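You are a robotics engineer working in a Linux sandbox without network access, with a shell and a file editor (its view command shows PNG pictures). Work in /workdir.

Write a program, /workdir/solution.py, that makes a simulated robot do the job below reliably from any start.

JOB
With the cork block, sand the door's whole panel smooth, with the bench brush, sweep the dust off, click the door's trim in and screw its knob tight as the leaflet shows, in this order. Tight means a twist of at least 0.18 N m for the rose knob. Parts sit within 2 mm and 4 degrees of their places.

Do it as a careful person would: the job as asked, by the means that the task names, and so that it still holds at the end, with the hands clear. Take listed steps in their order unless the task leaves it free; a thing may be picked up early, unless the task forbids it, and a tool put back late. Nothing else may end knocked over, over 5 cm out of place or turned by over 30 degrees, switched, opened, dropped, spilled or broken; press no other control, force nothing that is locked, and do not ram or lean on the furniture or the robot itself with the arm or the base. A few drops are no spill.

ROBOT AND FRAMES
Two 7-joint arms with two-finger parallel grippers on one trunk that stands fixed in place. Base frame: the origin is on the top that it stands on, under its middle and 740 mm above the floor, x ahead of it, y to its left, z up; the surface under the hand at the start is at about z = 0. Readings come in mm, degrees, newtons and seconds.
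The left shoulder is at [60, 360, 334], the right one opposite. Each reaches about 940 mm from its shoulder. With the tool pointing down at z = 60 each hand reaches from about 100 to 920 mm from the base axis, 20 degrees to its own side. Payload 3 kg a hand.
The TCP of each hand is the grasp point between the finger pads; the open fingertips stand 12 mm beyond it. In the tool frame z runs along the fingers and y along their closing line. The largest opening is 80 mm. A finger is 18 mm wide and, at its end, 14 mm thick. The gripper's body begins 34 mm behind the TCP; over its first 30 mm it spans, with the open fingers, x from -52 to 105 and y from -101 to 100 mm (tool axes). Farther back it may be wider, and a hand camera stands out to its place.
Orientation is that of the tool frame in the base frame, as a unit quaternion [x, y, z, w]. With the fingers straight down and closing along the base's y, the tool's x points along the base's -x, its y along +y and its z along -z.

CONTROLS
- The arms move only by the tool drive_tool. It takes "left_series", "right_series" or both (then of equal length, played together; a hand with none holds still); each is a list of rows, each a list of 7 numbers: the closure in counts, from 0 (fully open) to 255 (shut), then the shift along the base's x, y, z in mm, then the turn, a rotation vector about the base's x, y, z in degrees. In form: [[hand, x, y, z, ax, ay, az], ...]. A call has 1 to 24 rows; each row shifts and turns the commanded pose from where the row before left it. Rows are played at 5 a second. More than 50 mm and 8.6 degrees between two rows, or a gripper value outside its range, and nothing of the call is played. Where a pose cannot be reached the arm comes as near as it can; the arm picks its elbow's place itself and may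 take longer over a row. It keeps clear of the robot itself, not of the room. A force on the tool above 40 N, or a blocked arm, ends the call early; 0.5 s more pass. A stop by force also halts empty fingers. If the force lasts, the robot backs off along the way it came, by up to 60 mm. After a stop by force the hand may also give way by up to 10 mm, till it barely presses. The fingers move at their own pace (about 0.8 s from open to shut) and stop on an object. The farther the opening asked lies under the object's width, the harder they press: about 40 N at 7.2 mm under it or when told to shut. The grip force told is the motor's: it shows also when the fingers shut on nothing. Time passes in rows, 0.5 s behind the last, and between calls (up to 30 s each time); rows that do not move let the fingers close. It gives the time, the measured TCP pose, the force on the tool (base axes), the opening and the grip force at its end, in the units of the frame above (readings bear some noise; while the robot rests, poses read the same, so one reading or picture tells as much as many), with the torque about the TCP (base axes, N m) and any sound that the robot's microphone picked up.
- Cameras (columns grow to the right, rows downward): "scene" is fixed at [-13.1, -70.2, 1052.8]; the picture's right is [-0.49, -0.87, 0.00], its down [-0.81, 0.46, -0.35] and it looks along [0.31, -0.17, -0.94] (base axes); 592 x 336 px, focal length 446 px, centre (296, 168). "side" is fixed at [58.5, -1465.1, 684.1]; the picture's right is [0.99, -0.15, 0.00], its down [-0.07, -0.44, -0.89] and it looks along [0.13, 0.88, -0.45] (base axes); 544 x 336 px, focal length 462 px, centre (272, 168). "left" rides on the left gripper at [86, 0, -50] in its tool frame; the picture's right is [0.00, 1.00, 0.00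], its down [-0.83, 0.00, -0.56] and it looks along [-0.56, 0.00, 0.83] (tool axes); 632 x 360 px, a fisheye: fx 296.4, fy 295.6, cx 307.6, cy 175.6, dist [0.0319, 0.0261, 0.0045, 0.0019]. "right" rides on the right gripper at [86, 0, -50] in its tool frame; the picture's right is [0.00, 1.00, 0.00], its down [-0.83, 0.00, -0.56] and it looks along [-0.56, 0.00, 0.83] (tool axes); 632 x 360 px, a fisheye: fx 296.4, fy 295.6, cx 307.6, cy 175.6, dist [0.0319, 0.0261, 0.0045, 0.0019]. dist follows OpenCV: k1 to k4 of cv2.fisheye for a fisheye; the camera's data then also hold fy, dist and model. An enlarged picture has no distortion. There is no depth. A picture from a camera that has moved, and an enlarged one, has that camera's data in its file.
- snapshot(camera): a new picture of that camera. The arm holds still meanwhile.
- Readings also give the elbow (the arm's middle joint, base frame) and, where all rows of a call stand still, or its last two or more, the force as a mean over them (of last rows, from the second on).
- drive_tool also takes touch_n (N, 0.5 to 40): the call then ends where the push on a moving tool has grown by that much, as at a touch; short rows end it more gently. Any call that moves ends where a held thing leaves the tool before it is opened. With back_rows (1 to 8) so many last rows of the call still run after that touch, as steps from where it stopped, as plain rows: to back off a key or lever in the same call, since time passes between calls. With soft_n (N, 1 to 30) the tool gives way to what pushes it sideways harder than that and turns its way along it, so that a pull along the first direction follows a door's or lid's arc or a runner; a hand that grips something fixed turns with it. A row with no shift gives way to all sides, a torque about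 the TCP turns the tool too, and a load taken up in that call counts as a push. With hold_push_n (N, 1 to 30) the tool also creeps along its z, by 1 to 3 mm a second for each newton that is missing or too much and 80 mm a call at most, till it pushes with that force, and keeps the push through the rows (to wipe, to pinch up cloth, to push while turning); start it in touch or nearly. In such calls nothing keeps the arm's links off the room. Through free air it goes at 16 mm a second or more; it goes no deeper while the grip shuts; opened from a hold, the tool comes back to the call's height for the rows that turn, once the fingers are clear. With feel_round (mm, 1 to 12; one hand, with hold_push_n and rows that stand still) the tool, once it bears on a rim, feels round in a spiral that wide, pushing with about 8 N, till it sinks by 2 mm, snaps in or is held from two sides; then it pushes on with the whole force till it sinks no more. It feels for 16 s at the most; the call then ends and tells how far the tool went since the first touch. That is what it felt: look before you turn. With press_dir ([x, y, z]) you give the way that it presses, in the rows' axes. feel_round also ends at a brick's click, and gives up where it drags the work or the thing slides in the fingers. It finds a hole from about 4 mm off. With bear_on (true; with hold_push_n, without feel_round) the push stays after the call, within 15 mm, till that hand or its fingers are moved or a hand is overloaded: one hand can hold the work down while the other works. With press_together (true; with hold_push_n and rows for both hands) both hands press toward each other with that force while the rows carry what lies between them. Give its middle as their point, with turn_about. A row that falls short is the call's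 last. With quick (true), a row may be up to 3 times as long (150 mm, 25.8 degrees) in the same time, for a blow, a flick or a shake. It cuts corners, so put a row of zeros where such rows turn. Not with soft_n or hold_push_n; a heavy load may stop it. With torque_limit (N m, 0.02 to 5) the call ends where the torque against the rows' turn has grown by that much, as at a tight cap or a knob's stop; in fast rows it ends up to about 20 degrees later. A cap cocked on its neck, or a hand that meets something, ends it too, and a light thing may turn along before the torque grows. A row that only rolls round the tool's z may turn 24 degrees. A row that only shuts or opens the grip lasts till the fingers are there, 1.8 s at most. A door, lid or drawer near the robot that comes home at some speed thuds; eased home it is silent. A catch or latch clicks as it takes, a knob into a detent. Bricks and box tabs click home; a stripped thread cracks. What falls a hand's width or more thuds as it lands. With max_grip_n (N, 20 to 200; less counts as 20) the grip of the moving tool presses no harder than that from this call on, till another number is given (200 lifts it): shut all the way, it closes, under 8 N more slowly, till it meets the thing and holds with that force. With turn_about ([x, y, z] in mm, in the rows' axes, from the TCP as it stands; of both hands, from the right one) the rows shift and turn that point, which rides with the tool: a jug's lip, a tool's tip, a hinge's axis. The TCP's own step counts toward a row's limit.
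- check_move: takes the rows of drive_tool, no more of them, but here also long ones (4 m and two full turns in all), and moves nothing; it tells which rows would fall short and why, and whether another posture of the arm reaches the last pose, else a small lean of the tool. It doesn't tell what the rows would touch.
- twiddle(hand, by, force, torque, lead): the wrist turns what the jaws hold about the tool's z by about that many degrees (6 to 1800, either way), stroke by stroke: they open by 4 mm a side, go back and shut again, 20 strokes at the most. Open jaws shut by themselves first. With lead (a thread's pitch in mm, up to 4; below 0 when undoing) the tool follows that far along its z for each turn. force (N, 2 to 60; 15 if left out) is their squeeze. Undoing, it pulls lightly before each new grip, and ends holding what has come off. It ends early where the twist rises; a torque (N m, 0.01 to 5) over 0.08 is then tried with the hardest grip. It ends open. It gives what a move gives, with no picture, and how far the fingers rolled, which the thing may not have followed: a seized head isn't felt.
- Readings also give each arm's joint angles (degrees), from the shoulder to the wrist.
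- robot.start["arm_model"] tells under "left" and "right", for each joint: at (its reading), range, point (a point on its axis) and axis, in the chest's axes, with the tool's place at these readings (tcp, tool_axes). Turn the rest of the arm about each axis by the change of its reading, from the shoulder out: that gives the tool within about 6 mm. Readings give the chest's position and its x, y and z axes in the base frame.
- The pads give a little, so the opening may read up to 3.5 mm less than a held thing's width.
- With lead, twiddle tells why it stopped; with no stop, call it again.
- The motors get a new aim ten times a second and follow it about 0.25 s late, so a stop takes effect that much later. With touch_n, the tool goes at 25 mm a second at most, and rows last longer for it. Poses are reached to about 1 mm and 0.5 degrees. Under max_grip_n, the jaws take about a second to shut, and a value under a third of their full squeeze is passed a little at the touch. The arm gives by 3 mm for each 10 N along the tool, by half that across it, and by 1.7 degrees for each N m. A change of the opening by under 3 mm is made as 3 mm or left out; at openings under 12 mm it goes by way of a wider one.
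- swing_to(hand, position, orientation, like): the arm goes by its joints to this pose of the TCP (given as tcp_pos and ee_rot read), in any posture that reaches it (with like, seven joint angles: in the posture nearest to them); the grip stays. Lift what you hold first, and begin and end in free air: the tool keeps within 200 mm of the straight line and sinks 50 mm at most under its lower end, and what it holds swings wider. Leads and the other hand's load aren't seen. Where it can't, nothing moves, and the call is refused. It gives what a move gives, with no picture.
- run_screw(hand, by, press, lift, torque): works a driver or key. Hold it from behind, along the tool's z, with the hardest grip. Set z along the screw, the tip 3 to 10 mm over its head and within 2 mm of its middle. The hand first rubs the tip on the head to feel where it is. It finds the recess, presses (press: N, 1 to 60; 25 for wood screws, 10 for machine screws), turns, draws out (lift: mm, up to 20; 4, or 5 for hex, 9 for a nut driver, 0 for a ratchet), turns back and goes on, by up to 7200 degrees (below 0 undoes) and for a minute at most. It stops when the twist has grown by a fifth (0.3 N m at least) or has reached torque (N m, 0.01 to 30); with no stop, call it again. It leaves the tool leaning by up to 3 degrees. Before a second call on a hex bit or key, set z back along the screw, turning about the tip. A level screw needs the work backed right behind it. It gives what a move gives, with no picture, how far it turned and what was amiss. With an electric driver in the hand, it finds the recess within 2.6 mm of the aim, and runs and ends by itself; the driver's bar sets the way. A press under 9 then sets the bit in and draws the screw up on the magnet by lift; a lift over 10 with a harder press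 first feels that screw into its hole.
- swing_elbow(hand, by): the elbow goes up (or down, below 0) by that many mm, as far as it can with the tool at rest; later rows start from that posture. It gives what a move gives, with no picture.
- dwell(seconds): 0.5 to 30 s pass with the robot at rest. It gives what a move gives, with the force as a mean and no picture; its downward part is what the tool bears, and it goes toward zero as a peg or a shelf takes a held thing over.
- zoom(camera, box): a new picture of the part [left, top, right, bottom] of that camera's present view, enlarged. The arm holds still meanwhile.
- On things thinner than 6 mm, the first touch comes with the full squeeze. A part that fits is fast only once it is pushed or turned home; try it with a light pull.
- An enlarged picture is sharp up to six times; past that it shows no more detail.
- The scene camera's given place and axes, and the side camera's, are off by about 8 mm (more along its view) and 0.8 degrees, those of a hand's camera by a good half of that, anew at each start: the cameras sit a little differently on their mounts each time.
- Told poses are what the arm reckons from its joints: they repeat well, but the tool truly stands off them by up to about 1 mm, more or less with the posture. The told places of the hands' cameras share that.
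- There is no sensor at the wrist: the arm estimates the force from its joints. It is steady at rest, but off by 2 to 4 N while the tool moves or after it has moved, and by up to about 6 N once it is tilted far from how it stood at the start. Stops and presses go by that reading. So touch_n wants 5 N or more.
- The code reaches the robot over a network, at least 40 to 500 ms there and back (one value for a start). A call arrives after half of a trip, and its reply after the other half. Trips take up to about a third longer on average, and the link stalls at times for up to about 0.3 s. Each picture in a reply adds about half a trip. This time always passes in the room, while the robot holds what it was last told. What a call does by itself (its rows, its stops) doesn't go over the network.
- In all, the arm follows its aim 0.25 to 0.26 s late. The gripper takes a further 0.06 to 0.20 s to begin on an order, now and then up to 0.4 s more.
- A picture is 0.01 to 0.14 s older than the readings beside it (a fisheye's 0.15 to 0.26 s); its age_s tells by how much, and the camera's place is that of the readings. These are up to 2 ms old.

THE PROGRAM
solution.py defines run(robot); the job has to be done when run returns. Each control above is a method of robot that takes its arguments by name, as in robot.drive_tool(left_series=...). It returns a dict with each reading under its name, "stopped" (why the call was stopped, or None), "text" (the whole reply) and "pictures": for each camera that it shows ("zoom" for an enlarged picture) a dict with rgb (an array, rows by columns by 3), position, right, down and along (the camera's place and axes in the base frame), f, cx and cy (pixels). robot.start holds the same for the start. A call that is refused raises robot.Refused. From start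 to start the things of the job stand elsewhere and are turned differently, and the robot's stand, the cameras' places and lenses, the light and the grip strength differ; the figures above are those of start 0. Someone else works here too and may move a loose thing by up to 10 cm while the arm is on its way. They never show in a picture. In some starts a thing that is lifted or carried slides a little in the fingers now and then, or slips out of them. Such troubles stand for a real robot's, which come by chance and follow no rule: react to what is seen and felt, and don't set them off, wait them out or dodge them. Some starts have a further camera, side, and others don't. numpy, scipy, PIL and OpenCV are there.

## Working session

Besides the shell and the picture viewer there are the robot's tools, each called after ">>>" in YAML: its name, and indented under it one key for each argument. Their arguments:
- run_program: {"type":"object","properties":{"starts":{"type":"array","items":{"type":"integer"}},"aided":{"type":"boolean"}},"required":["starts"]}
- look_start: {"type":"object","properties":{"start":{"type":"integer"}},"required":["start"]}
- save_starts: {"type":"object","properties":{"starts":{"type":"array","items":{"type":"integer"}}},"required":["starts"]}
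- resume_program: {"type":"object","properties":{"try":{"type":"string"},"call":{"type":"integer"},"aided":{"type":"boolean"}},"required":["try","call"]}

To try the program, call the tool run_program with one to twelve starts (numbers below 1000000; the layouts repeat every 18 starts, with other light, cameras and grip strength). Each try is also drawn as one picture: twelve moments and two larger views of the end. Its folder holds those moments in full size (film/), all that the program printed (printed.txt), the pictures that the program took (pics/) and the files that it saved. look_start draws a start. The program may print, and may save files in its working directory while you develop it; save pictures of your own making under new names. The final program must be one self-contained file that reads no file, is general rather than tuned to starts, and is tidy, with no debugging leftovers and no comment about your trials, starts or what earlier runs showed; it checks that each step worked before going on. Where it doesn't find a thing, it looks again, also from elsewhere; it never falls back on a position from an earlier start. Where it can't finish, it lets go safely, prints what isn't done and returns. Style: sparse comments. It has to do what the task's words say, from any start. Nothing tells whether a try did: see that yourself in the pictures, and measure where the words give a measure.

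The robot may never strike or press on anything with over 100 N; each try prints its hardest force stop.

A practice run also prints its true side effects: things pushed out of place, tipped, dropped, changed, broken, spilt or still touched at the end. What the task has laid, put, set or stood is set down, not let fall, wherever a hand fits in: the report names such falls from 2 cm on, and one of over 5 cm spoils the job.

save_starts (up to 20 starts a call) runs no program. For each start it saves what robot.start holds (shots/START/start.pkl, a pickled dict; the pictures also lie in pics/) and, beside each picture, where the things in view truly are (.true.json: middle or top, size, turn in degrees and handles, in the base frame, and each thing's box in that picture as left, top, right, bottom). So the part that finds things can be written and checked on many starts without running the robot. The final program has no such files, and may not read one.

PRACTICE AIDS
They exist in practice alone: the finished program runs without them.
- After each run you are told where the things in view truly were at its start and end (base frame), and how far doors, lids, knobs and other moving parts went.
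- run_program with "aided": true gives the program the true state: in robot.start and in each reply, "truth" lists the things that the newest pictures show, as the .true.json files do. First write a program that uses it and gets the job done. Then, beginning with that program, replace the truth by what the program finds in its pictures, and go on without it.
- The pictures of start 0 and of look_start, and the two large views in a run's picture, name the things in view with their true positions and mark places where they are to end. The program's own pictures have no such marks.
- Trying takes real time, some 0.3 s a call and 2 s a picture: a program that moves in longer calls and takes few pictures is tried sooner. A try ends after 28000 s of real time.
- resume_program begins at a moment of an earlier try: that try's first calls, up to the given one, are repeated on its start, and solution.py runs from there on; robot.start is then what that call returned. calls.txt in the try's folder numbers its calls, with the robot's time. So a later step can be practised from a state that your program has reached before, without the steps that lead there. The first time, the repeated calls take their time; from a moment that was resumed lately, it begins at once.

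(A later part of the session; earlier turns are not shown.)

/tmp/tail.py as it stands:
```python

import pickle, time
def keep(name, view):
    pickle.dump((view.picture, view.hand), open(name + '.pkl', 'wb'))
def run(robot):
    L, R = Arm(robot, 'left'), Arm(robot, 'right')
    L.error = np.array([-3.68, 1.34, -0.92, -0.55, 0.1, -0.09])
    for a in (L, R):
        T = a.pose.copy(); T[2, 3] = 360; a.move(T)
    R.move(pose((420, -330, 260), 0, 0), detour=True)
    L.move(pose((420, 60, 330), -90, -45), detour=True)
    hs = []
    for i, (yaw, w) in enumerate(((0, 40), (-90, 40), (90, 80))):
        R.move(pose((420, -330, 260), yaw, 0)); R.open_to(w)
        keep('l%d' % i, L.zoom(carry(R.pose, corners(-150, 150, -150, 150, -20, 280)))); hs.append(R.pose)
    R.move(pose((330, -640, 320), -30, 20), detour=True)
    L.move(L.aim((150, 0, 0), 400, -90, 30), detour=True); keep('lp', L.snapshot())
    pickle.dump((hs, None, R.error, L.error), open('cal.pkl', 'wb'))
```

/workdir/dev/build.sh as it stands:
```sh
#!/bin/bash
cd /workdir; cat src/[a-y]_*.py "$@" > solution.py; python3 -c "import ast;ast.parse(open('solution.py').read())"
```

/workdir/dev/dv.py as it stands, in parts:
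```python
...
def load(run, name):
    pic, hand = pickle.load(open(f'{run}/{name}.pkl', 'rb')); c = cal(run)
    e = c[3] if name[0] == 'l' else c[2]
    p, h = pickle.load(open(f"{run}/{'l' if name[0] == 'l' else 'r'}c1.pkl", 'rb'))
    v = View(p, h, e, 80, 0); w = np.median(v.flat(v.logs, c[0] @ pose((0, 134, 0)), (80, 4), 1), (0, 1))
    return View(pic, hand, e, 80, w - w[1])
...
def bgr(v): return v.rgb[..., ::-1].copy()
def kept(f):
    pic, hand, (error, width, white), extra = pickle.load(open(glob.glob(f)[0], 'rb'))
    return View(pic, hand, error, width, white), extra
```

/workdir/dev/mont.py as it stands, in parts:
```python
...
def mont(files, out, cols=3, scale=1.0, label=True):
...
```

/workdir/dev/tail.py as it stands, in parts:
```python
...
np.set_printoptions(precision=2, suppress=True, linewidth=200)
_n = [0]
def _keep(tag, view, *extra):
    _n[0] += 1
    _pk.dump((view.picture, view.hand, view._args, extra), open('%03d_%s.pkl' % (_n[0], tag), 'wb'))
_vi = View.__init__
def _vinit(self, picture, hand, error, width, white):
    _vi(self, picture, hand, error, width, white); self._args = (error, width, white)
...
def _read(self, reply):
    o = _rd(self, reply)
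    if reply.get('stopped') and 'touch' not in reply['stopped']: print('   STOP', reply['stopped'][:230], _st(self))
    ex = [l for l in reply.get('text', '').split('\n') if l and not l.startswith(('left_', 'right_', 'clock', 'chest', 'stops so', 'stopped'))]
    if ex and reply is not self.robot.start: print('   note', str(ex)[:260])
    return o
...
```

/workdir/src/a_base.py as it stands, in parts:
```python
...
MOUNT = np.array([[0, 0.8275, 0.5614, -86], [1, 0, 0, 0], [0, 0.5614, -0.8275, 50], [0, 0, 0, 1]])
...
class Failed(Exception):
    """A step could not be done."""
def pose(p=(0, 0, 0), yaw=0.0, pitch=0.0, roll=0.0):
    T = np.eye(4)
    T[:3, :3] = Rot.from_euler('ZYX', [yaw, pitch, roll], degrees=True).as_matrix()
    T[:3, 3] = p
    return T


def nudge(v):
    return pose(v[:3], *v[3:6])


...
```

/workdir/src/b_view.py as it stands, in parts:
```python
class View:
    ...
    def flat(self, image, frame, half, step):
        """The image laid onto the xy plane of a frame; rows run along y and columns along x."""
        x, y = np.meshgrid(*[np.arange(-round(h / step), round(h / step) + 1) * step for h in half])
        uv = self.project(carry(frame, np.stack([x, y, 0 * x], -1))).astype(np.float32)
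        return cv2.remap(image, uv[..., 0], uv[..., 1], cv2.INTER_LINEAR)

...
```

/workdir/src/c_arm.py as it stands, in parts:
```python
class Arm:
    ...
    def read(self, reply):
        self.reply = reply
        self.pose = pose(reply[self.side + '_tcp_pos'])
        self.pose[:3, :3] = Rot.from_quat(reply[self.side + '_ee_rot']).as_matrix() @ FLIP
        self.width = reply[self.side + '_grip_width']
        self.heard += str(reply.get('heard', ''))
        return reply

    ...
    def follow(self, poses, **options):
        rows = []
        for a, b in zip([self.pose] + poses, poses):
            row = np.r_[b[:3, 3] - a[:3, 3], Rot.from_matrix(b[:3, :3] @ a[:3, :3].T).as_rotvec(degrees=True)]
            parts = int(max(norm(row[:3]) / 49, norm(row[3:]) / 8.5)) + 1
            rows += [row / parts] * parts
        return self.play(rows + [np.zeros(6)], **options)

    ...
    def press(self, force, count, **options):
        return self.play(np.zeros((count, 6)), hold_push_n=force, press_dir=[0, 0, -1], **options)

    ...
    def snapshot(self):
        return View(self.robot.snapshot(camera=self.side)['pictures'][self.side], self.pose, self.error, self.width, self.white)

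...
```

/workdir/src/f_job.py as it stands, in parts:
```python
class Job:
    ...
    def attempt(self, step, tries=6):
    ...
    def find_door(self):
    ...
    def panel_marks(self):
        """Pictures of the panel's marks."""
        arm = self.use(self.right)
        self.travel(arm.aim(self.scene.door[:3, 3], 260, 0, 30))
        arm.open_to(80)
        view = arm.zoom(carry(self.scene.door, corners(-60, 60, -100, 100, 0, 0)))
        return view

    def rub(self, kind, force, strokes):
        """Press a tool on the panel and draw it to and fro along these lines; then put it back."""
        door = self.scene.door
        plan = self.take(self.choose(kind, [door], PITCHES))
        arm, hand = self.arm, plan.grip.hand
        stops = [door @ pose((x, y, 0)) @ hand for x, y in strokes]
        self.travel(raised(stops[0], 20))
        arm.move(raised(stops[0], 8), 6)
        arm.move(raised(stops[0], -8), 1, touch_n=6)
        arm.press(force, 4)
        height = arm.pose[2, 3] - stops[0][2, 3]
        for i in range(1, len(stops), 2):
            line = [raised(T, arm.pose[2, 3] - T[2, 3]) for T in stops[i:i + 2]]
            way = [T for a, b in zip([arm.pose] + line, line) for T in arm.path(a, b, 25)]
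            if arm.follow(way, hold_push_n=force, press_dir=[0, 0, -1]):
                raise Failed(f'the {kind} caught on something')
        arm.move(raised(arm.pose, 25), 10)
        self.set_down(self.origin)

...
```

View /workdir/dev/m1.png

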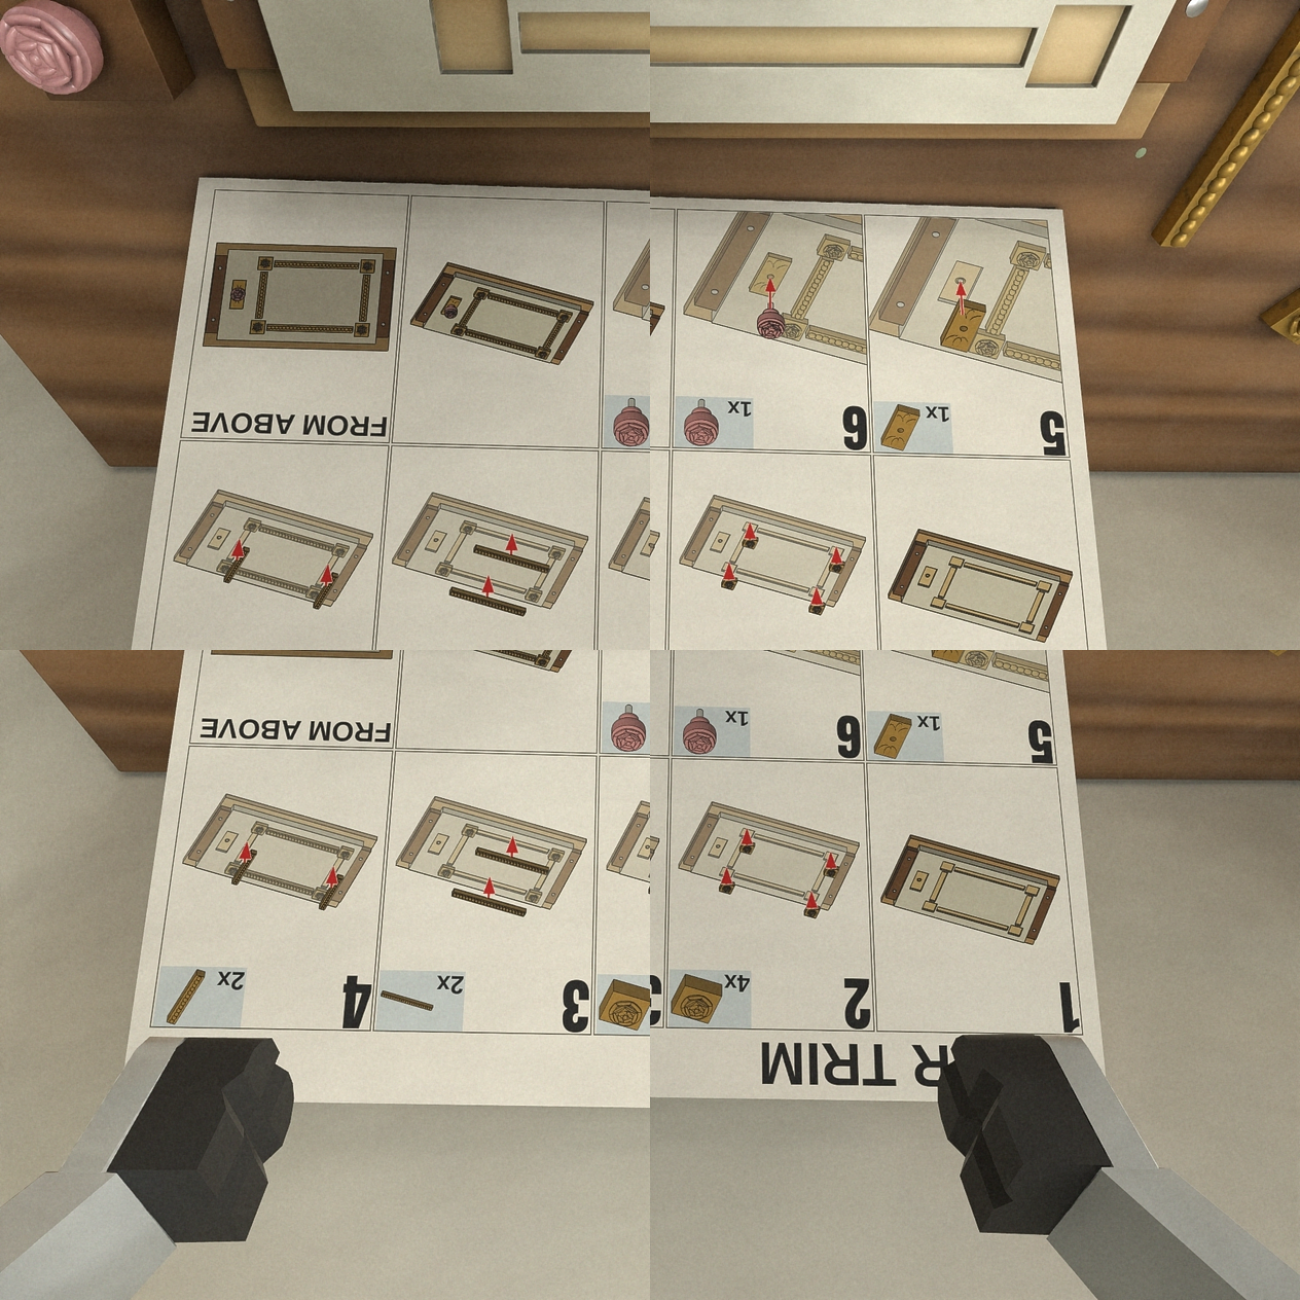

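```bash
cd /workdir; cat dev/mont.py; cat > /tmp/p.py <<'E'
exec(open('/workdir/dev/dv.py').read())
v1,e=kept('runs/020_start0/015_panel_marks.pkl'); door=e[2]
v2,_=kept('runs/020_start0/018_panel_marks.pkl')
v0,_=kept('runs/020_start0/001_calibrate.pkl'); v0.frame=v0.hand@MOUNT@nudge(pickle.load(open('runs/020_start0/015_panel_marks.pkl','rb'))[2][0])
ims=[v.flat(bgr(v),door,(65,103),0.3) for v in (v0,v1,v2)]
cv2.imwrite('dev/m1.png',np.hstack(ims))
E
python3 /tmp/p.py
```

```text
import sys, numpy as np, cv2
def mont(files, out, cols=3, scale=1.0, label=True):
    ims=[cv2.imread(f) if isinstance(f,str) else f for f in files]
    h=max(i.shape[0] for i in ims); w=max(i.shape[1] for i in ims)
    rows=(len(ims)+cols-1)//cols
    M=np.zeros((rows*h,cols*w,3),np.uint8)
    for k,i in enumerate(ims):
        r,c=divmod(k,cols); i=i.copy()
        if label and isinstance(files[k],str): cv2.putText(i,files[k][-28:],(3,12),0,0.4,(0,255,0),1)
        M[r*h:r*h+i.shape[0],c*w:c*w+i.shape[1]]=i
    if scale!=1: M=cv2.resize(M,None,fx=scale,fy=scale,interpolation=cv2.INTER_AREA if scale<1 else cv2.INTER_CUBIC)
    cv2.imwrite(out,M)
if __name__=='__main__':
    mont(sys.argv[4:],sys.argv[1],int(sys.argv[2]),float(sys.argv[3]))
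```

View /workdir/dev/m1.png

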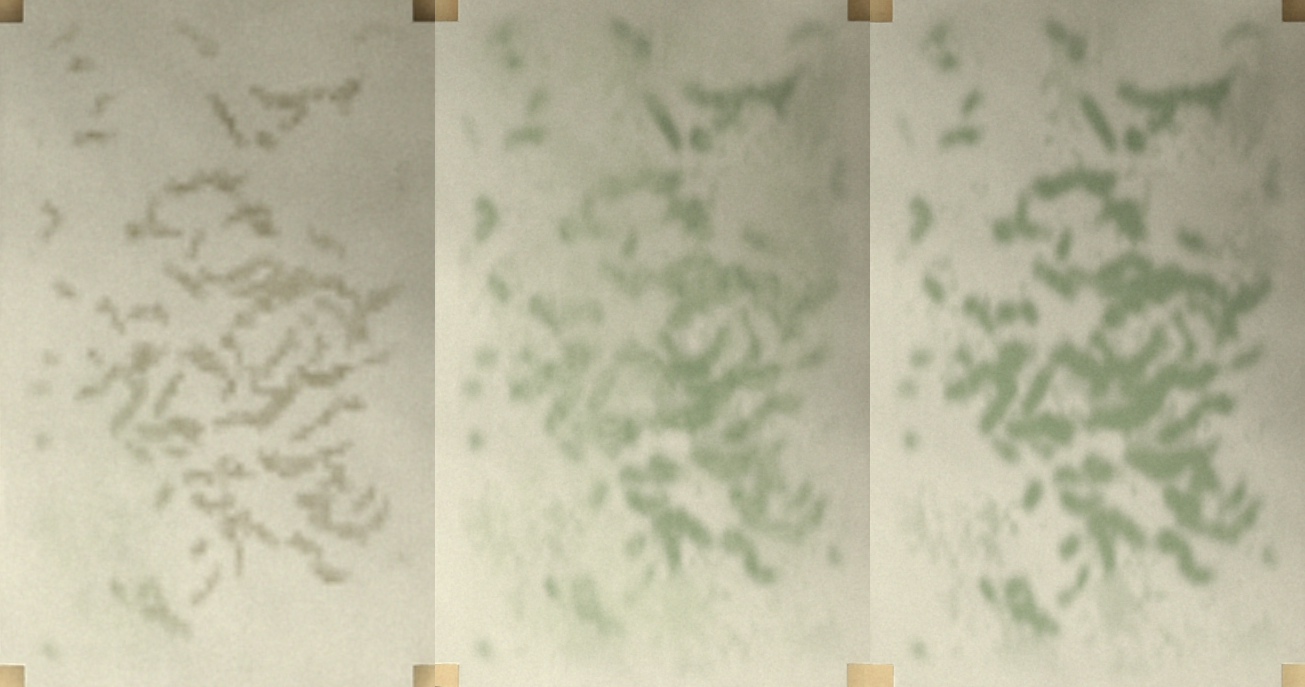

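```bash
cd /workdir; python3 - <<'E'
s=open('dev/tail.py').read()
s=s.replace("_n = [0]\n","_n = [0]\n_logf = []\ndef log(*a):\n    if not _logf: _logf.append(open('log.txt', 'w'))\n    print(*a, file=_logf[0], flush=True)\n",1)
head,rest=s.split("def _keep",1)
rest=rest.replace("print(","log(")
rest=rest.replace("if l and not l.startswith(","if l and 'allow a turn' not in l and not l.startswith(")
open('dev/tail.py','w').write(head+"def _keep"+rest)
E
cat > dev/exp1.py <<'E'

def run(robot):
    job = Job(robot)
    job.find_door()
    def tr():
        r = robot.snapshot(camera='right')
        log([t for t in r.get('truth', []) if 'door ' in t['name'] and 'leaflet' not in t['name']])
    job.panel_marks(); tr()
    for n in (1, 1, 2, 4, 8, 16):
        job.attempt(lambda: job.rub('cork block', 12, [(0, 0)] + [(x, y) for x in (8, -8) * n for y in (72, -72)]), 1)
        job.panel_marks(); tr()
        job.attempt(job.sweep, 1); tr()
E
python3 - <<'E'
s=open('/workdir/src/f_job.py').read()
s=s.replace("        height = arm.pose[2, 3] - stops[0][2, 3]\n","")
s=s.replace("""            if arm.follow(way, hold_push_n=force, press_dir=[0, 0, -1]):
                raise Failed(f'the {kind} caught on something')
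""","""            if arm.follow(way, hold_push_n=force, press_dir=[0, 0, -1]):
                arm.press(force, 6)
""")
open('/workdir/src/f_job.py','w').write(s)
E
dev/build.sh dev/tail.py dev/exp1.py
```

```text
(no output)
```

>>> run_program:
  starts: [0]
  aided: true

```text
start 0: the program ran to its end; ended at 839 s after 421 calls; force stops 9, the hardest at 50 N; side effects: none; picture: runs/021_start0/film.png
truly, at the start (base frame, mm): cork block middle [285.0, -575.0, 20.0], turned 10.0 degrees; rough door paint middle [335.0, -284.0, 31.0], turned -90.0 degrees; bench brush middle [218.0, -677.0, 25.0], turned -18.0 degrees; door dust middle [335.0, -284.0, 31.0], turned -90.0 degrees; leaf backplate middle [346.0, -671.0, 6.0], turned -82.0 degrees; corner rose middle [345.0, 103.0, 10.0], turned -61.0 degrees; corner rose middle [358.0, 31.0, 10.0], turned -85.0 degrees; corner rose middle [562.0, 47.0, 10.0], turned -117.0 degrees; corner rose middle [448.0, 72.0, 10.0], turned -59.0 degrees; long beading strip middle [421.0, -60.0, 8.0], turned -3.0 degrees; long beading strip middle [334.0, -18.0, 8.0], turned 4.0 degrees; short beading strip middle [261.0, 24.0, 8.0], turned -86.0 degrees; short beading strip middle [233.0, 80.0, 8.0], turned -64.0 degrees; rose knob middle [409.0, -561.0, 33.0], turned -90.0 degrees; door leaflet middle [585.0, -343.0, 133.0], turned -92.0 degrees; knob holder middle [409.0, -561.0, 13.0], turned -90.0 degrees
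truly, at the end (base frame, mm): cork block middle [288.0, -577.0, 20.0], turned 9.0 degrees; rough door paint middle [335.0, -284.0, 31.0], turned -90.0 degrees; bench brush middle [324.0, -153.0, 47.0], turned 0.0 degrees; door dust middle [335.0, -284.0, 31.0], turned -90.0 degrees; leaf backplate middle [346.0, -671.0, 6.0], turned -82.0 degrees; corner rose middle [345.0, 103.0, 10.0], turned -61.0 degrees; corner rose middle [358.0, 31.0, 10.0], turned -85.0 degrees; corner rose middle [562.0, 47.0, 10.0], turned -117.0 degrees; corner rose middle [448.0, 72.0, 10.0], turned -59.0 degrees; long beading strip middle [421.0, -60.0, 8.0], turned -3.0 degrees; long beading strip middle [334.0, -18.0, 8.0], turned 4.0 degrees; short beading strip middle [261.0, 24.0, 8.0], turned -86.0 degrees; short beading strip middle [233.0, 80.0, 8.0], turned -64.0 degrees; rose knob middle [409.0, -561.0, 33.0], turned -90.0 degrees; foam roller middle [385.0, 570.0, 50.0], turned 0.0 degrees; rose sleeve middle [285.0, 670.0, 48.0], turned 0.0 degrees
Trouble: the brush slipped out of the fingers
Trouble: the fingers met something on their way to the brush
Trouble: the fingers met something on their way to the brush
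```

```bash
cd /workdir; cut -c1-330 runs/021_start0/log.txt | sed 's/the force on the tool//' | grep -v "^plan\|^\[" | head -70; grep "^\[" runs/021_start0/log.txt | cut -c1-420 | head -4;  ls runs/021_start0 | grep panel
```

```text
door [ 334.66 -283.53   29.99] [0.1  0.11 0.  ] [ 1.5  -3.53  9.87 -0.46 -0.14  0.19] [-3.29  1.52 -0.36 -0.21  0.06  0.05]
  took, close-up shift [ 1.4 -3.9  0. ] r t85 p[ 284.  -576.    53.7] a[ 7.7 20.1 -0.2] F[ 1 -2 -1] w52.6 q[-22   8 -18 161 -27  28 -22]
   STOP stopped in row 11 (right hand):  changed by as much as was asked; the commanded pose now lies on the row's line, as far along as the tool got r t92 p[ 334.6 -283.    58.5] a[-0.1 20.  -0. ] F[ 1 -2  1] w52.6 q[  6   5   8 163   8  32   7]
    press 12  r t94 p[ 334.7 -283.    58.5] a[-0.1 20.  -0.1] F[-1 -2 11] w52.6 q[  6   5   8 163   8  32   7] 
   SHORT [ 326. -355.   83.] [ 0. 20.  0.] r t101 p[ 325.  -356.2   79.5] a[ 0.1 20.1  0. ] F[ 2 -5 -1] w52.6 q[  0  -2   0 166   0  36   0]
   STOP stopped in row 11 (right hand):  changed by as much as was asked; the commanded pose now lies on the row's line, as far along as the tool got r t108 p[ 284.2 -576.5   28.6] a[ 8.1 19.8  0.1] F[ 2 -3  3] w52.6 q[-21  14 -19 160 -27  23 -22]
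  set down r t111 p[ 283.9 -576.7   88.2] a[ 7.9 20.   0.1] F[ 0 -2  1] w72.5 q[-21   0 -19 162 -26  35 -24]
  took, close-up shift [-3.  -1.1  0. ] r t137 p[ 217.2 -677.4   66.4] a[-18.2  20.    0.1] F[ 4 -4 -1] w35.5 q[-25  12 -34 154 -12  33 -30]
   STOP stopped in row 10 (right hand):  changed by as much as was asked; the commanded pose now lies on the row's line, as far along as the tool got r t146 p[ 334.8 -203.4   71.8] a[-0.  20.  -0.1] F[ 3 -5  4] w35.5 q[ 23   5   4 158  15  35  14]
    press 7  r t147 p[ 334.9 -203.5   71.8] a[-0.  20.  -0.1] F[ 3 -5  5] w35.5 q[ 23   5   4 158  15  35  14] 
   STOP stopped in row 12 (right hand):  changed by as much as was asked; the commanded pose now lies on the row's line, as far along as the tool got r t166 p[ 217.5 -677.5   41.7] a[-17.8  20.1   0. ] F[ 0 -4  3] w35.5 q[-29  17 -28 153 -10  28 -30]
  set down r t169 p[ 217.4 -676.4  101.5] a[-17.8  19.9   0. ] F[ 2 -2  0] w54.5 q[-27   4 -32 154 -18  39 -26]
  took, close-up shift [ 0.4 -4.   0. ] r t202 p[ 283.4 -577.1   52.5] a[ 7.9 19.8  0.1] F[ 3 -2 -2] w52.6 q[-11   9 -29 161 -23  26 -26]
   STOP stopped in row 10 (right hand):  changed by as much as was asked; the commanded pose now lies on the row's line, as far along as the tool got r t210 p[ 335.3 -283.5   58.2] a[-0.1 20.   0.1] F[ 1 -2  2] w52.6 q[ 18   5  -3 163  10  32   5]
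    press 12  r t211 p[ 335.5 -283.5   58. ] a[-0.1 19.8  0.1] F[-1 -3  9] w52.6 q[ 18   5  -3 163  10  32   5] 
   SHORT [ 327. -356.   83.] [ 0. 20.  0.] r t218 p[ 325.  -357.7   79.3] a[-0.3 20.7 -0.2] F[ 1 -1 -3] w52.6 q[ 10  -2  -9 166   0  36   1]
   STOP stopped in row 10 (right hand):  changed by as much as was asked; the commanded pose now lies on the row's line, as far along as the tool got r t225 p[ 283.9 -577.4   28.3] a[ 8.3 20.2  0.2] F[ 2 -2  4] w52.6 q[-13  15 -26 160 -22  22 -26]
  set down r t228 p[ 283.6 -576.7   88. ] a[ 8. 20.  0.] F[ 2 -3  1] w72.5 q[-12   0 -28 162 -27  35 -24]
  took, close-up shift [-3.3 -2.1  0. ] r t254 p[ 217.2 -678.3   66.4] a[-18.   20.   -0.3] F[ 2 -3 -2] w35.5 q[-13  14 -44 154  -6  32 -34]
   STOP stopped in row 11 (right hand):  changed by as much as was asked; the commanded pose now lies on the row's line, as far along as the tool got r t263 p[ 335.1 -203.3   71.1] a[ 0.1 20.  -0.3] F[ 0 -3  3] w35.5 q[ 36   6  -8 158  17  36  12]
    press 7  r t264 p[ 335.2 -203.3   71.1] a[ 0.1 20.  -0.2] F[-1 -4  6] w35.5 q[ 36   6  -8 158  17  36  12] 
   STOP stopped in row 12 (right hand):  changed by as much as was asked; the commanded pose now lies on the row's line, as far along as the tool got r t283 p[ 218.4 -678.3   41.2] a[-18.  20.  -0.] F[ 1 -5  2] w35.5 q[-20  18 -36 153  -3  28 -35]
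  set down r t285 p[ 217.6 -677.8  101.1] a[-18.  20.  -0.] F[ 1 -4 -2] w54.7 q[-16   5 -43 154 -16  39 -28]
  took, close-up shift [ 2.7 -2.5  0. ] r t314 p[ 284.1 -577.4   52.9] a[ 9.2 20.2  0.3] F[ 3 -4 -1] w52.3 q[  4  11 -42 161 -17  26 -31]
   STOP stopped in row 12 (right hand):  changed by as much as was asked; the commanded pose now lies on the row's line, as far along as the tool got r t322 p[ 335.1 -283.6   58.1] a[ 0.1 20.   0. ] F[ 1 -1  2] w52.3 q[ 33   6 -17 163  13  32   3]
    press 12  r t323 p[ 335.2 -283.6   58. ] a[ 0.1 20.   0. ] F[-2 -2 12] w52.3 q[ 33   6 -17 162  13  32   3] 
   SHORT [ 327. -356.   83.] [ 0. 20.  0.] r t337 p[ 324.9 -358.    79. ] a[-0.1 20.8 -0.1] F[-1 -1 -1] w52.3 q[ 19  -2 -19 166  -1  36   1]
   STOP stopped in row 11 (right hand):  changed by as much as was asked; the commanded pose now lies on the row's line, as far along as the tool got r t344 p[ 285.1 -576.9   28.4] a[ 8.8 20.1 -0.1] F[ 2 -4  1] w52.3 q[ -6  16 -31 160 -17  21 -29]
  set down r t347 p[ 284.5 -576.7   87.6] a[ 8.8 19.9 -0.1] F[ 1 -4  1] w72.2 q[ -3   0 -37 162 -27  34 -24]
  took, close-up shift [-2.  -1.4  0. ] r t374 p[ 218.2 -678.1   65.6] a[-18.   20.3   0.2] F[ 0 -4 -1] w35.5 q[ -5  16 -50 153   1  32 -38]
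   STOP stopped in row 13 (right hand):  changed by as much as was asked; the commanded pose now lies on the row's line, as far along as the tool got r t383 p[ 334.9 -203.2   70.7] a[ 0.1 20.1  0.1] F[ 3 -3  2] w35.5 q[ 52   6 -24 158  21  36   9]
    press 7  r t384 p[ 335.  -203.2   70.6] a[ 0.1 20.3  0.1] F[ 2 -3  5] w35.5 q[ 52   6 -24 158  21  36   9] 
   STOP stopped in row 10 (right hand):  changed by as much as was asked; the commanded pose now lies on the row's line, as far along as the tool got r t402 p[ 218.  -678.2   40.6] a[-18.3  20.1   0. ] F[ 2 -2  4] w35.5 q[-12  21 -42 153   4  28 -40]
  set down r t405 p[ 217.4 -678.4  100.1] a[-18.3  20.1   0. ] F[ 3 -2 -1] w54.7 q[ -4   6 -55 154 -13  39 -30]
  took, close-up shift [ 1.4 -3.9  0. ] r t433 p[ 285.6 -576.7   53. ] a[ 9.1 20.   0.1] F[ 2 -3  0] w52.3 q[ 18  14 -53 162  -7  25 -38]
   STOP stopped in row 11 (right hand):  changed by as much as was asked; the commanded pose now lies on the row's line, as far along as the tool got r t440 p[ 335.1 -283.5   57.5] a[ 0.  20.   0.2] F[ 1 -2  2] w52.3 q[ 56   7 -39 162  19  33  -2]
    press 12  r t442 p[ 335.3 -283.4   57.4] a[ 0.  20.   0.2] F[-1 -3 10] w52.3 q[ 56   7 -39 162  19  33  -2] 
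   SHORT [ 326. -355.   83.] [ 0. 20.  0.] r t468 p[ 324.3 -357.1   78.3] a[-0.1 20.3 -0.5] F[ 2 -1 -1] w52.3 q[ 27  -2 -26 166  -2  36   2]
   STOP stopped in row 10 (right hand):  changed by as much as was asked; the commanded pose now lies on the row's line, as far along as the tool got r t475 p[ 285.4 -577.2   27.6] a[ 9.2 20.  -0.1] F[ 2 -5  4] w52.3 q[  1  18 -36 160 -11  20 -34]
  set down r t478 p[ 285.3 -576.9   87.7] a[ 9.2 20.  -0.1] F[ 0 -3  0] w72.2 q[  7   0 -47 162 -27  34 -25]
  took, close-up shift [-2.  -1.4  0. ] r t506 p[ 219.2 -679.4   66.1] a[-17.8  20.4   0.4] F[ 2 -2 -2] w35.5 q[  3  20 -56 153   9  33 -45]
   STOP stopped in row 11 (right hand):  changed by as much as was asked; the commanded pose now lies on the row's line, as far along as the tool got r t515 p[ 334.5 -203.5   71.1] a[ 0.2 20.3 -0.3] F[ 5 -2  2] w35.5 q[106  23 -71 155  47  47  -9]
    press 7  r t516 p[ 334.5 -203.7   71.2] a[ 0.2 20.3  0. ] F[ 4 -3  7] w35.5 q[106  23 -71 155  47  47 -10] 
   STOP stopped in row 4 (right hand): the held thing left the tool; the commanded pose is now the measured one r t526 p[ 327.2 -188.6   94.7] a[ 0.1 19.9  0. ] F[ 3 -3 -1] w0.0 q[116   9 -83 158  30  43   6]
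  took, close-up shift [ 2.  -4.7  0. ] r t552 p[ 285.2 -578.    53.3] a[ 8.7 20.1  0. ] F[ 4 -3 -2] w52.3 q[  75  -18 -122  157  -55   40   -4]
   STOP stopped in row 12 (right hand):  changed by as much as was asked; the commanded pose now lies on the row's line, as far along as the tool got r t560 p[ 335.7 -284.    58.3] a[ 0.1 20.   0. ] F[ 2 -2  2] w52.3 q[ 86  15 -64 161  35  38 -13]
    press 12  r t562 p[ 335.4 -283.6   58.3] a[ 0.1 20.   0. ] F[ 0 -3  8] w52.3 q[ 85  15 -64 161  35  37 -12] 
   STOP stopped in row 4 (right hand):  passed its limit at 46 N (the readings are from after the stop); the commanded pose is now the measured one r t563 p[ 341.6 -229.3   59.5] a[-0.2 19.9 -0.3] F[ 2 -8  3] w52.3 q[ 87  16 -58 157  37  39  -6]
    press 12  r t565 p[ 341.8 -229.8   58.2] a[-0.1 20.  -0. ] F[  0 -10  10] w52.3 q[ 86  16 -57 157  38  39  -7] 
   STOP stopped in row 2 (right hand):  passed its limit at 41 N (the readings are from after the stop); the commanded pose is now the measured one r t566 p[ 340.  -229.5   58.9] a[-1.5 19.6 -0.1] F[ 2 -7  4] w52.3 q[ 86  15 -58 158  38  38  -5]
    press 12  r t567 p[ 340.4 -229.9   58.2] a[-1.4 19.9 -0.1] F[-1 -7 13] w52.3 q[ 86  16 -57 157  38  39  -6] 
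   STOP stopped in row 2 (right hand):  passed its limit at 50 N (the readings are from after the stop); the commanded pose is now the measured one r t568 p[ 340.8 -229.7   59. ] a[-1.1 19.9 -0.5] F[  2 -10   5] w52.3 q[ 86  16 -57 157  37  39  -5]
    press 12  r t570 p[ 341.  -230.1   58.3] a[-0.8 20.  -0.1] F[  0 -11  11] w52.3 q[ 85  16 -57 157  37  39  -6] 
   STOP stopped in row 2 (right hand):  passed its limit at 42 N (the readings are from after the stop); the commanded pose is now the measured one r t571 p[ 340.1 -229.7   59.5] a[-2.3 19.3 -0.5] F[ 1 -7  3] w52.3 q[ 86  15 -57 158  37  38  -4]
    press 12  r t573 p[ 340.3 -229.7   58.3] a[-2.1 19.7 -0.3] F[  1 -10  11] w52.3 q[ 85  15 -57 157  37  38  -5] 
   STOP stopped in row 2 (right hand):  passed its limit at 42 N (the readings are from after the stop); the commanded pose is now the measured one r t574 p[ 341.2 -230.1   58.5] a[-1.7 20.  -0.5] F[ 1 -6  5] w52.3 q[ 85  16 -56 157  37  39  -5]
    press 12  r t576 p[ 341.3 -230.2   58.2] a[-1.4 20.  -0.1] F[ 0 -9 13] w52.3 q[ 85  16 -56 157  37  39  -5] 
   STOP stopped in row 2 (right hand):  passed its limit at 40 N (the readings are from after the stop); the commanded pose is now the measured one r t577 p[ 340.4 -229.8   58.8] a[-2.5 19.3 -0.4] F[ 4 -8  2] w52.3 q[ 85  15 -56 158  37  38  -4]
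    press 12  r t578 p[ 340.8 -230.1   58.1] a[-2.2 19.9 -0.2] F[ -1 -10  13] w52.3 q[ 84  15 -56 157  37  39  -5] 
   STOP stopped in row 2 (right hand):  passed its limit at 44 N (the readings are from after the stop); the commanded pose is now the measured one r t579 p[ 341.3 -230.    58.6] a[-1.7 19.9 -0.7] F[  2 -10   4] w52.3 q[ 85  15 -56 157  36  39  -4]
    press 12  r t581 p[ 341.3 -230.3   58. ] a[-1.4 20.  -0.3] F[ 0 -9 12] w52.3 q[ 84  15 -56 157  37  39  -5] 
   STOP stopped in row 2 (right hand):  passed its limit at 44 N (the readings are from after the stop); the commanded pose is now the measured one r t582 p[ 340.7 -229.9   59.2] a[-2.5 19.3 -0.5] F[ 4 -9  4] w52.3 q[ 85  15 -56 158  36  38  -3]
    press 12  r t584 p[ 340.9 -230.2   58.5] a[-2.4 19.7 -0.2] F[  2 -11  11] w52.3 q[ 84  15 -56 158  37  38  -4] 
   STOP stopped in row 2 (right hand):  passed its limit at 50 N (the readings are from after the stop); the commanded pose is now the measured one r t585 p[ 341.  -228.5   58.4] a[-1.4 20.1 -0.5] F[ 2 -2  2] w52.3 q[ 84  15 -55 157  36  39  -4]
    press 12  r t586 p[ 341.8 -228.6   58.1] a[-1.4 20.  -0.1] F[ 0 -3 15] w52.3 q[ 83  15 -55 157  36  38  -5] 
   SHORT [ 327. -355.   83.] [ 0. 20.  0.] r t609 p[ 324.3 -357.3   80.1] a[-0.  20.7 -0.2] F[ 3 -2 -2] w52.3 q[ 46  -2 -47 166  -4  36   3]
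   STOP stopped in row 10 (right hand):  changed by as much as was asked; the commanded pose now lies on the row's line, as far along as the tool got r t616 p[ 285.8 -577.5   28.3] a[ 9.2 20.1  0.1] F[ 2 -4  5] w52.3 q[ 12  20 -44 160   3  20 -44]
  set down r t619 p[ 285.8 -578.2   88.6] a[ 9.2 20.   0.1] F[ 2 -3  0] w72.2 q[ 30   1 -70 162 -26  34 -26]
   STOP stopped in row 4 (right hand):  changed by as much as was asked; the commanded pose now lies on the row's line, as far along as the tool got r t653 p[ 334.1 -134.9   73.4] a[ 5.7 19.8 -0.3] F[ 5 -4  6] w54.0 q[ 67  11 -28 151  24  39  11]
  took, close-up shift [ 1.5 -4.9  0. ] r t692 p[ 285.6 -578.3   53.2] a[ 9.2 20.2 -0.2] F[ 1 -6  0] w52.3 q[  60  -34 -109  156  -69   54    4]
[{'name': 'rough door paint', 'centre': [335.0, -284.0, 31.0], 'size': [180.0, 105.0, 1.0], 'yaw': -90.0, 'tilt': 0, 'foot_top_z': [30.0, 31.0]}, {'name': 'door dust', 'centre': [335.0, -284.0, 31.0], 'size': [180.0, 105.0, 1.0], 'yaw': -90.0, 'tilt': 0, 'foot_top_z': [30.0, 31.0]}]
[{'name': 'rough door paint', 'centre': [335.0, -284.0, 31.0], 'size': [180.0, 105.0, 1.0], 'yaw': -90.0, 'tilt': 0, 'foot_top_z': [30.0, 31.0]}, {'name': 'door dust', 'centre': [335.0, -284.0, 31.0], 'size': [180.0, 105.0, 1.0], 'yaw': -90.0, 'tilt': 0, 'foot_top_z': [30.0, 31.0]}]
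[{'name': 'rough door paint', 'centre': [335.0, -284.0, 31.0], 'size': [180.0, 105.0, 1.0], 'yaw': -90.0, 'tilt': 0, 'foot_top_z': [30.0, 31.0]}, {'name': 'door dust', 'centre': [335.0, -284.0, 31.0], 'size': [180.0, 105.0, 1.0], 'yaw': -90.0, 'tilt': 0, 'foot_top_z': [30.0, 31.0]}]
[{'name': 'rough door paint', 'centre': [335.0, -284.0, 31.0], 'size': [180.0, 105.0, 1.0], 'yaw': -90.0, 'tilt': 0, 'foot_top_z': [30.0, 31.0]}, {'name': 'door dust', 'centre': [335.0, -284.0, 31.0], 'size': [180.0, 105.0, 1.0], 'yaw': -90.0, 'tilt': 0, 'foot_top_z': [30.0, 31.0]}]
011_panel_marks.pkl
014_panel_marks.pkl
017_panel_marks.pkl
020_panel_marks.pkl
023_panel_marks.pkl
026_panel_marks.pkl
029_panel_marks.pkl
032_panel_marks.pkl
037_panel_marks.pkl
044_panel_marks.pkl
```

View /workdir/runs/021_start0/film.png

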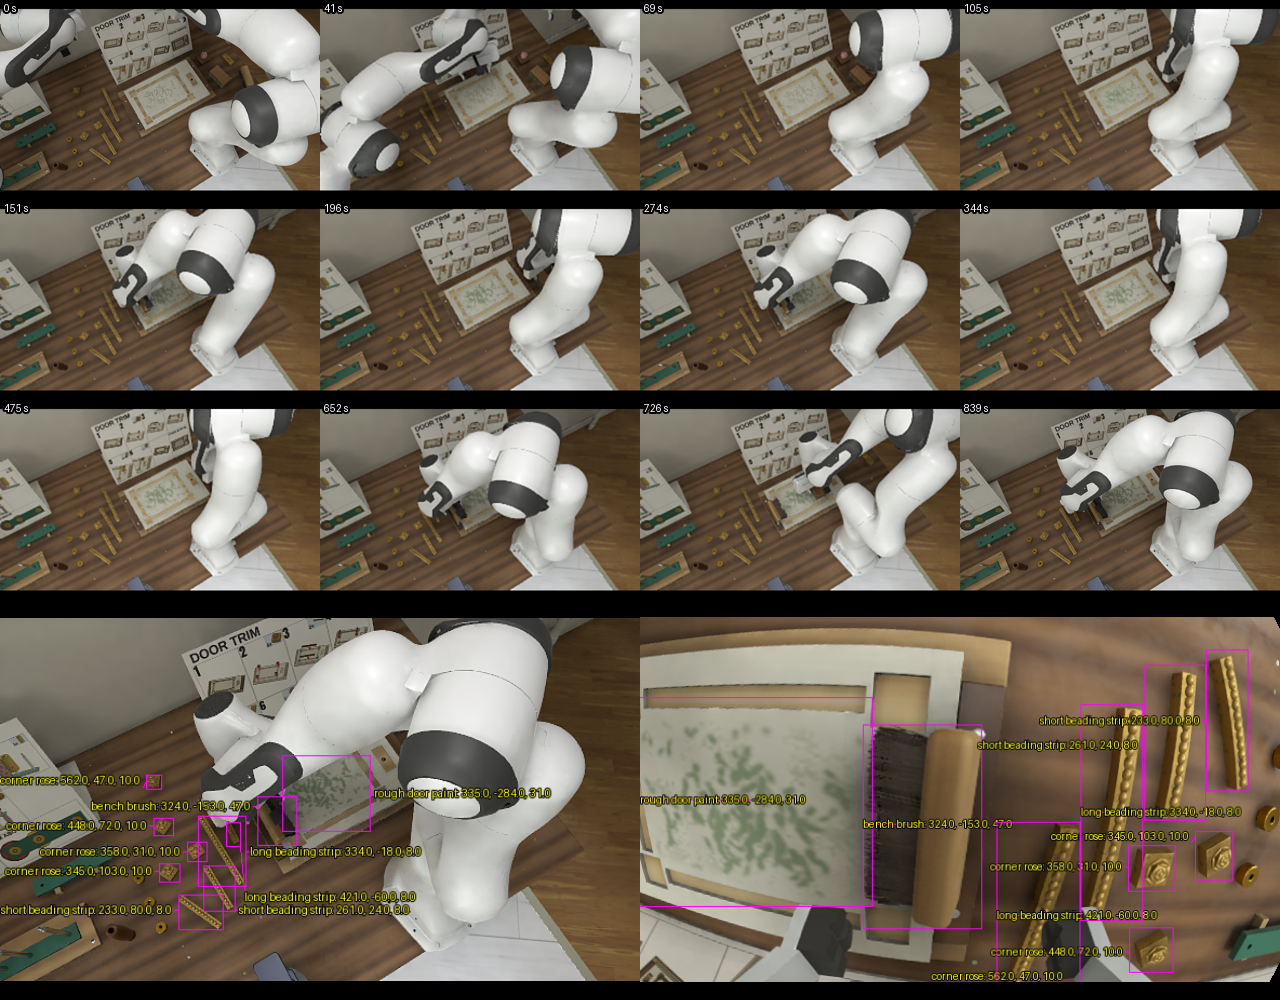

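```bash
cd /workdir; cat > /tmp/p.py <<'E'
exec(open('/workdir/dev/dv.py').read())
fs=sorted(glob.glob(sys.argv[1]+'/*panel_marks.pkl'))
ims=[]
for f in fs:
    v,e=kept(f); ims.append(v.flat(bgr(v),e[2],(65,103),0.42))
mont(ims,'dev/m1.png',5)
E
python3 /tmp/p.py runs/021_start0; ls runs/021_start0/pics | wc -l; awk '$0 ~ /5[12][0-9]\.[0-9]/' runs/021_start0/calls.txt | cut -c1-200 | head -20
```

```text
130
262 510.8 s drive_tool
263 512.2 s drive_tool
264 515.0 s drive_tool
265 516.4 s drive_tool
266 520.5 s drive_tool
267 524.5 s drive_tool
268 526.1 s drive_tool
269 527.1 s drive_tool
270 528.4 s drive_tool
271 528.5 s snapshot
```

View /workdir/dev/m1.png

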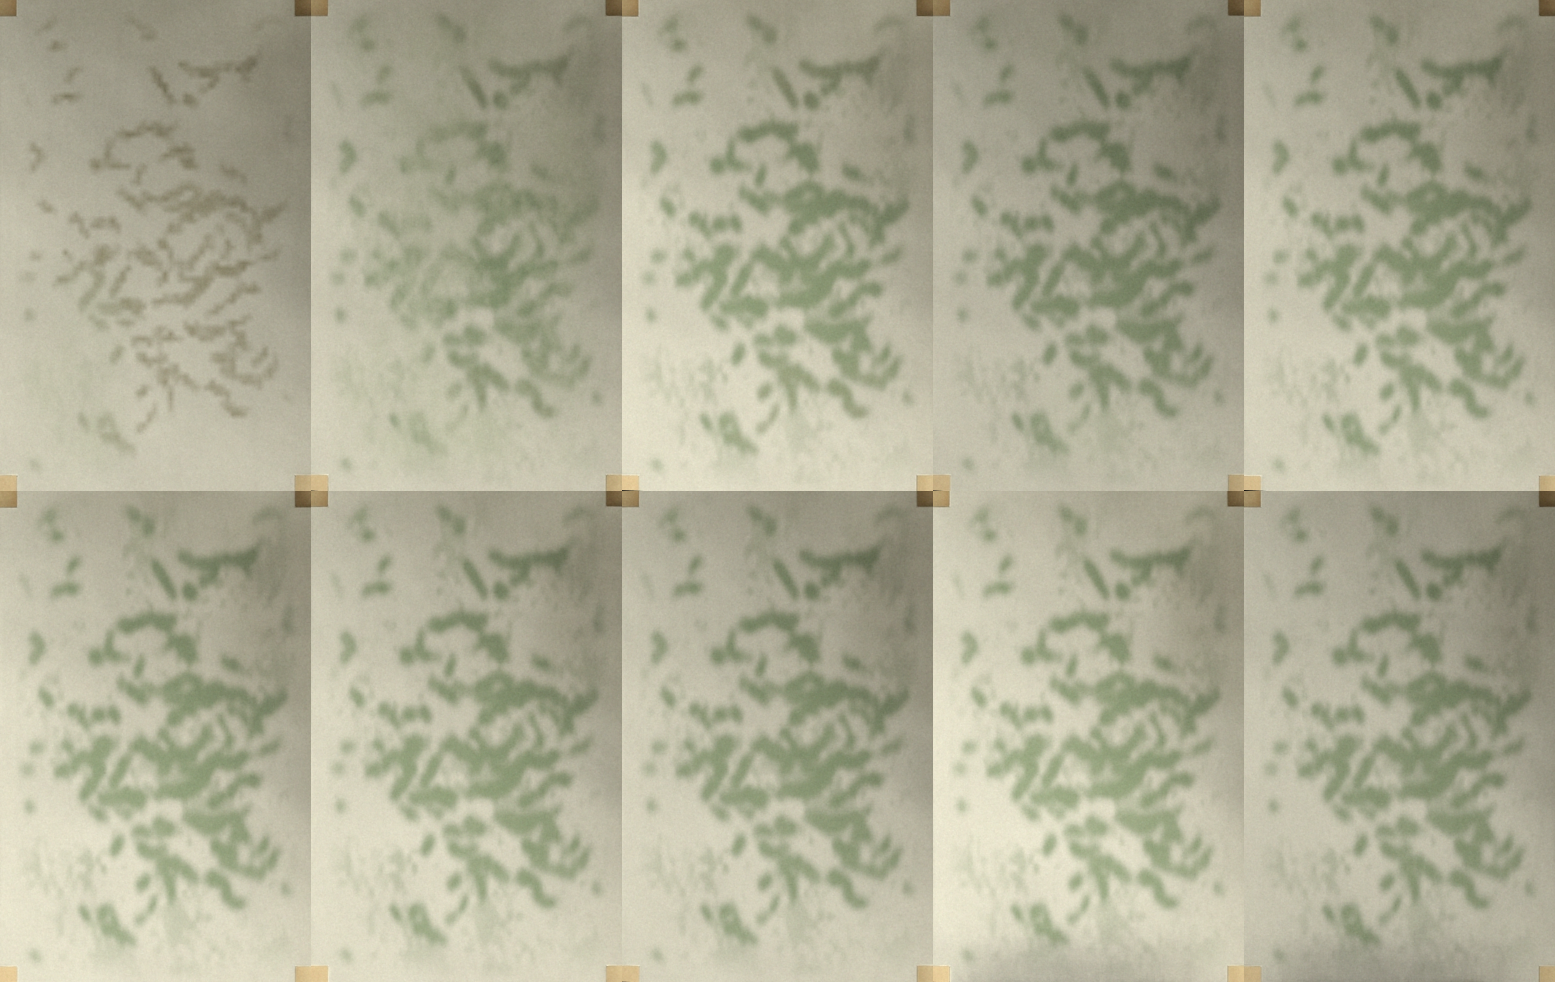

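```bash
cd /workdir; grep "^\[" runs/021_start0/log.txt | python3 -c "
import sys
for l in sys.stdin: print([t['name'] for t in eval(l)])"; for r in 011 012 013 014 015; do echo == $r; grep -i -c twiddle runs/${r}_start0/calls.txt; done; sed -n '/^def run/,$p' runs/014_start0/solution.py | head -60; cut -c1-420 runs/014_start0/printed.txt | tail -22
```

```text
['rough door paint', 'door dust']
['rough door paint', 'door dust']
['rough door paint', 'door dust']
['rough door paint', 'door dust']
['rough door paint', 'door dust']
['rough door paint', 'door dust']
['rough door paint', 'door dust']
['rough door paint', 'door dust']
['rough door paint', 'door dust']
['rough door paint', 'door dust']
['rough door paint', 'door dust']
['rough door paint', 'door dust']
['rough door paint', 'door dust']
== 011
4
== 012
3
== 013
0
== 014
2
== 015
0
def run(robot):
    a = Arm(robot, 'right'); grip(a, 100)
    a.go([335.5, -446.5, 62]); rep(a, 'start')
    o = robot.swing_elbow(hand='right', by=-100); a.take(o); rep(a, 'elbow'); print(o['right_elbow'])
    for i in range(8):
        o = robot.twiddle(hand='right', by=720, force=15, torque=0.25, lead=1.0); a.take(o); rep(a, 'tw'); print(a.R.as_euler('zyx', degrees=True))
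        o2 = shot(a, 't%d' % i, (307, 230), 130); print(tr(o2, 'rose knob'), tr(o2, 'plate'))
        if o['stopped']: break
    a.grip = 0
    a.go(a.p + [0, 0, 60])
    shot(a, 'tend', (307, 230), 130)
start [ 336.  -446.1   62.3] F [0.1, -2.1, 1.2] T [0.26, -0.27, -0.1] w 48.2 0.0 q [ 85.  39. -77. 166.  85.  37. -72.] 187.4 []
elbow [ 335.8 -445.9   62.2] F [1.1, -2.2, 1.5] T [0.23, -0.23, -0.06] w 48.2 0.1 q [ 91.  59. -78. 166.  94.  57. -73.] 188.7 []
[136.1, -78.1, 479.9]
tw [ 335.3 -446.8   59.5] F [0.9, -3.2, 1.7] T [0.39, -0.01, -0.19] w 47.0 0.0 q [ 52.   9. -54. 170.  53.   8. -54.] 242.8 ['fingers rolled: 720.0', 'strokes: 6']
[-179.5   -0.1  179.2]
[([335.0, -447.0, 47.0], -92.0, 0)] [([335.0, -447.0, 33.0], -90.0, 10)]
tw [ 334.5 -445.7   61.9] F [1.6, -1.9, -1.4] T [0.03, -0.15, -0.13] w 30.2 19.8 q [ 62.  10. -62. 170.  58.  10.   2.] 248.2 ['stopped: the force on the tool passed its limit at 40 N (the readings are from after the stop); the commanded pose is now the measured one', 'fingers rolled: 41.0', 'strokes: 1']
[-120.7    0.   178.9]
[([335.0, -447.0, 47.0], -140.0, 0)] [([335.0, -447.0, 33.0], -90.0, 10)]
```

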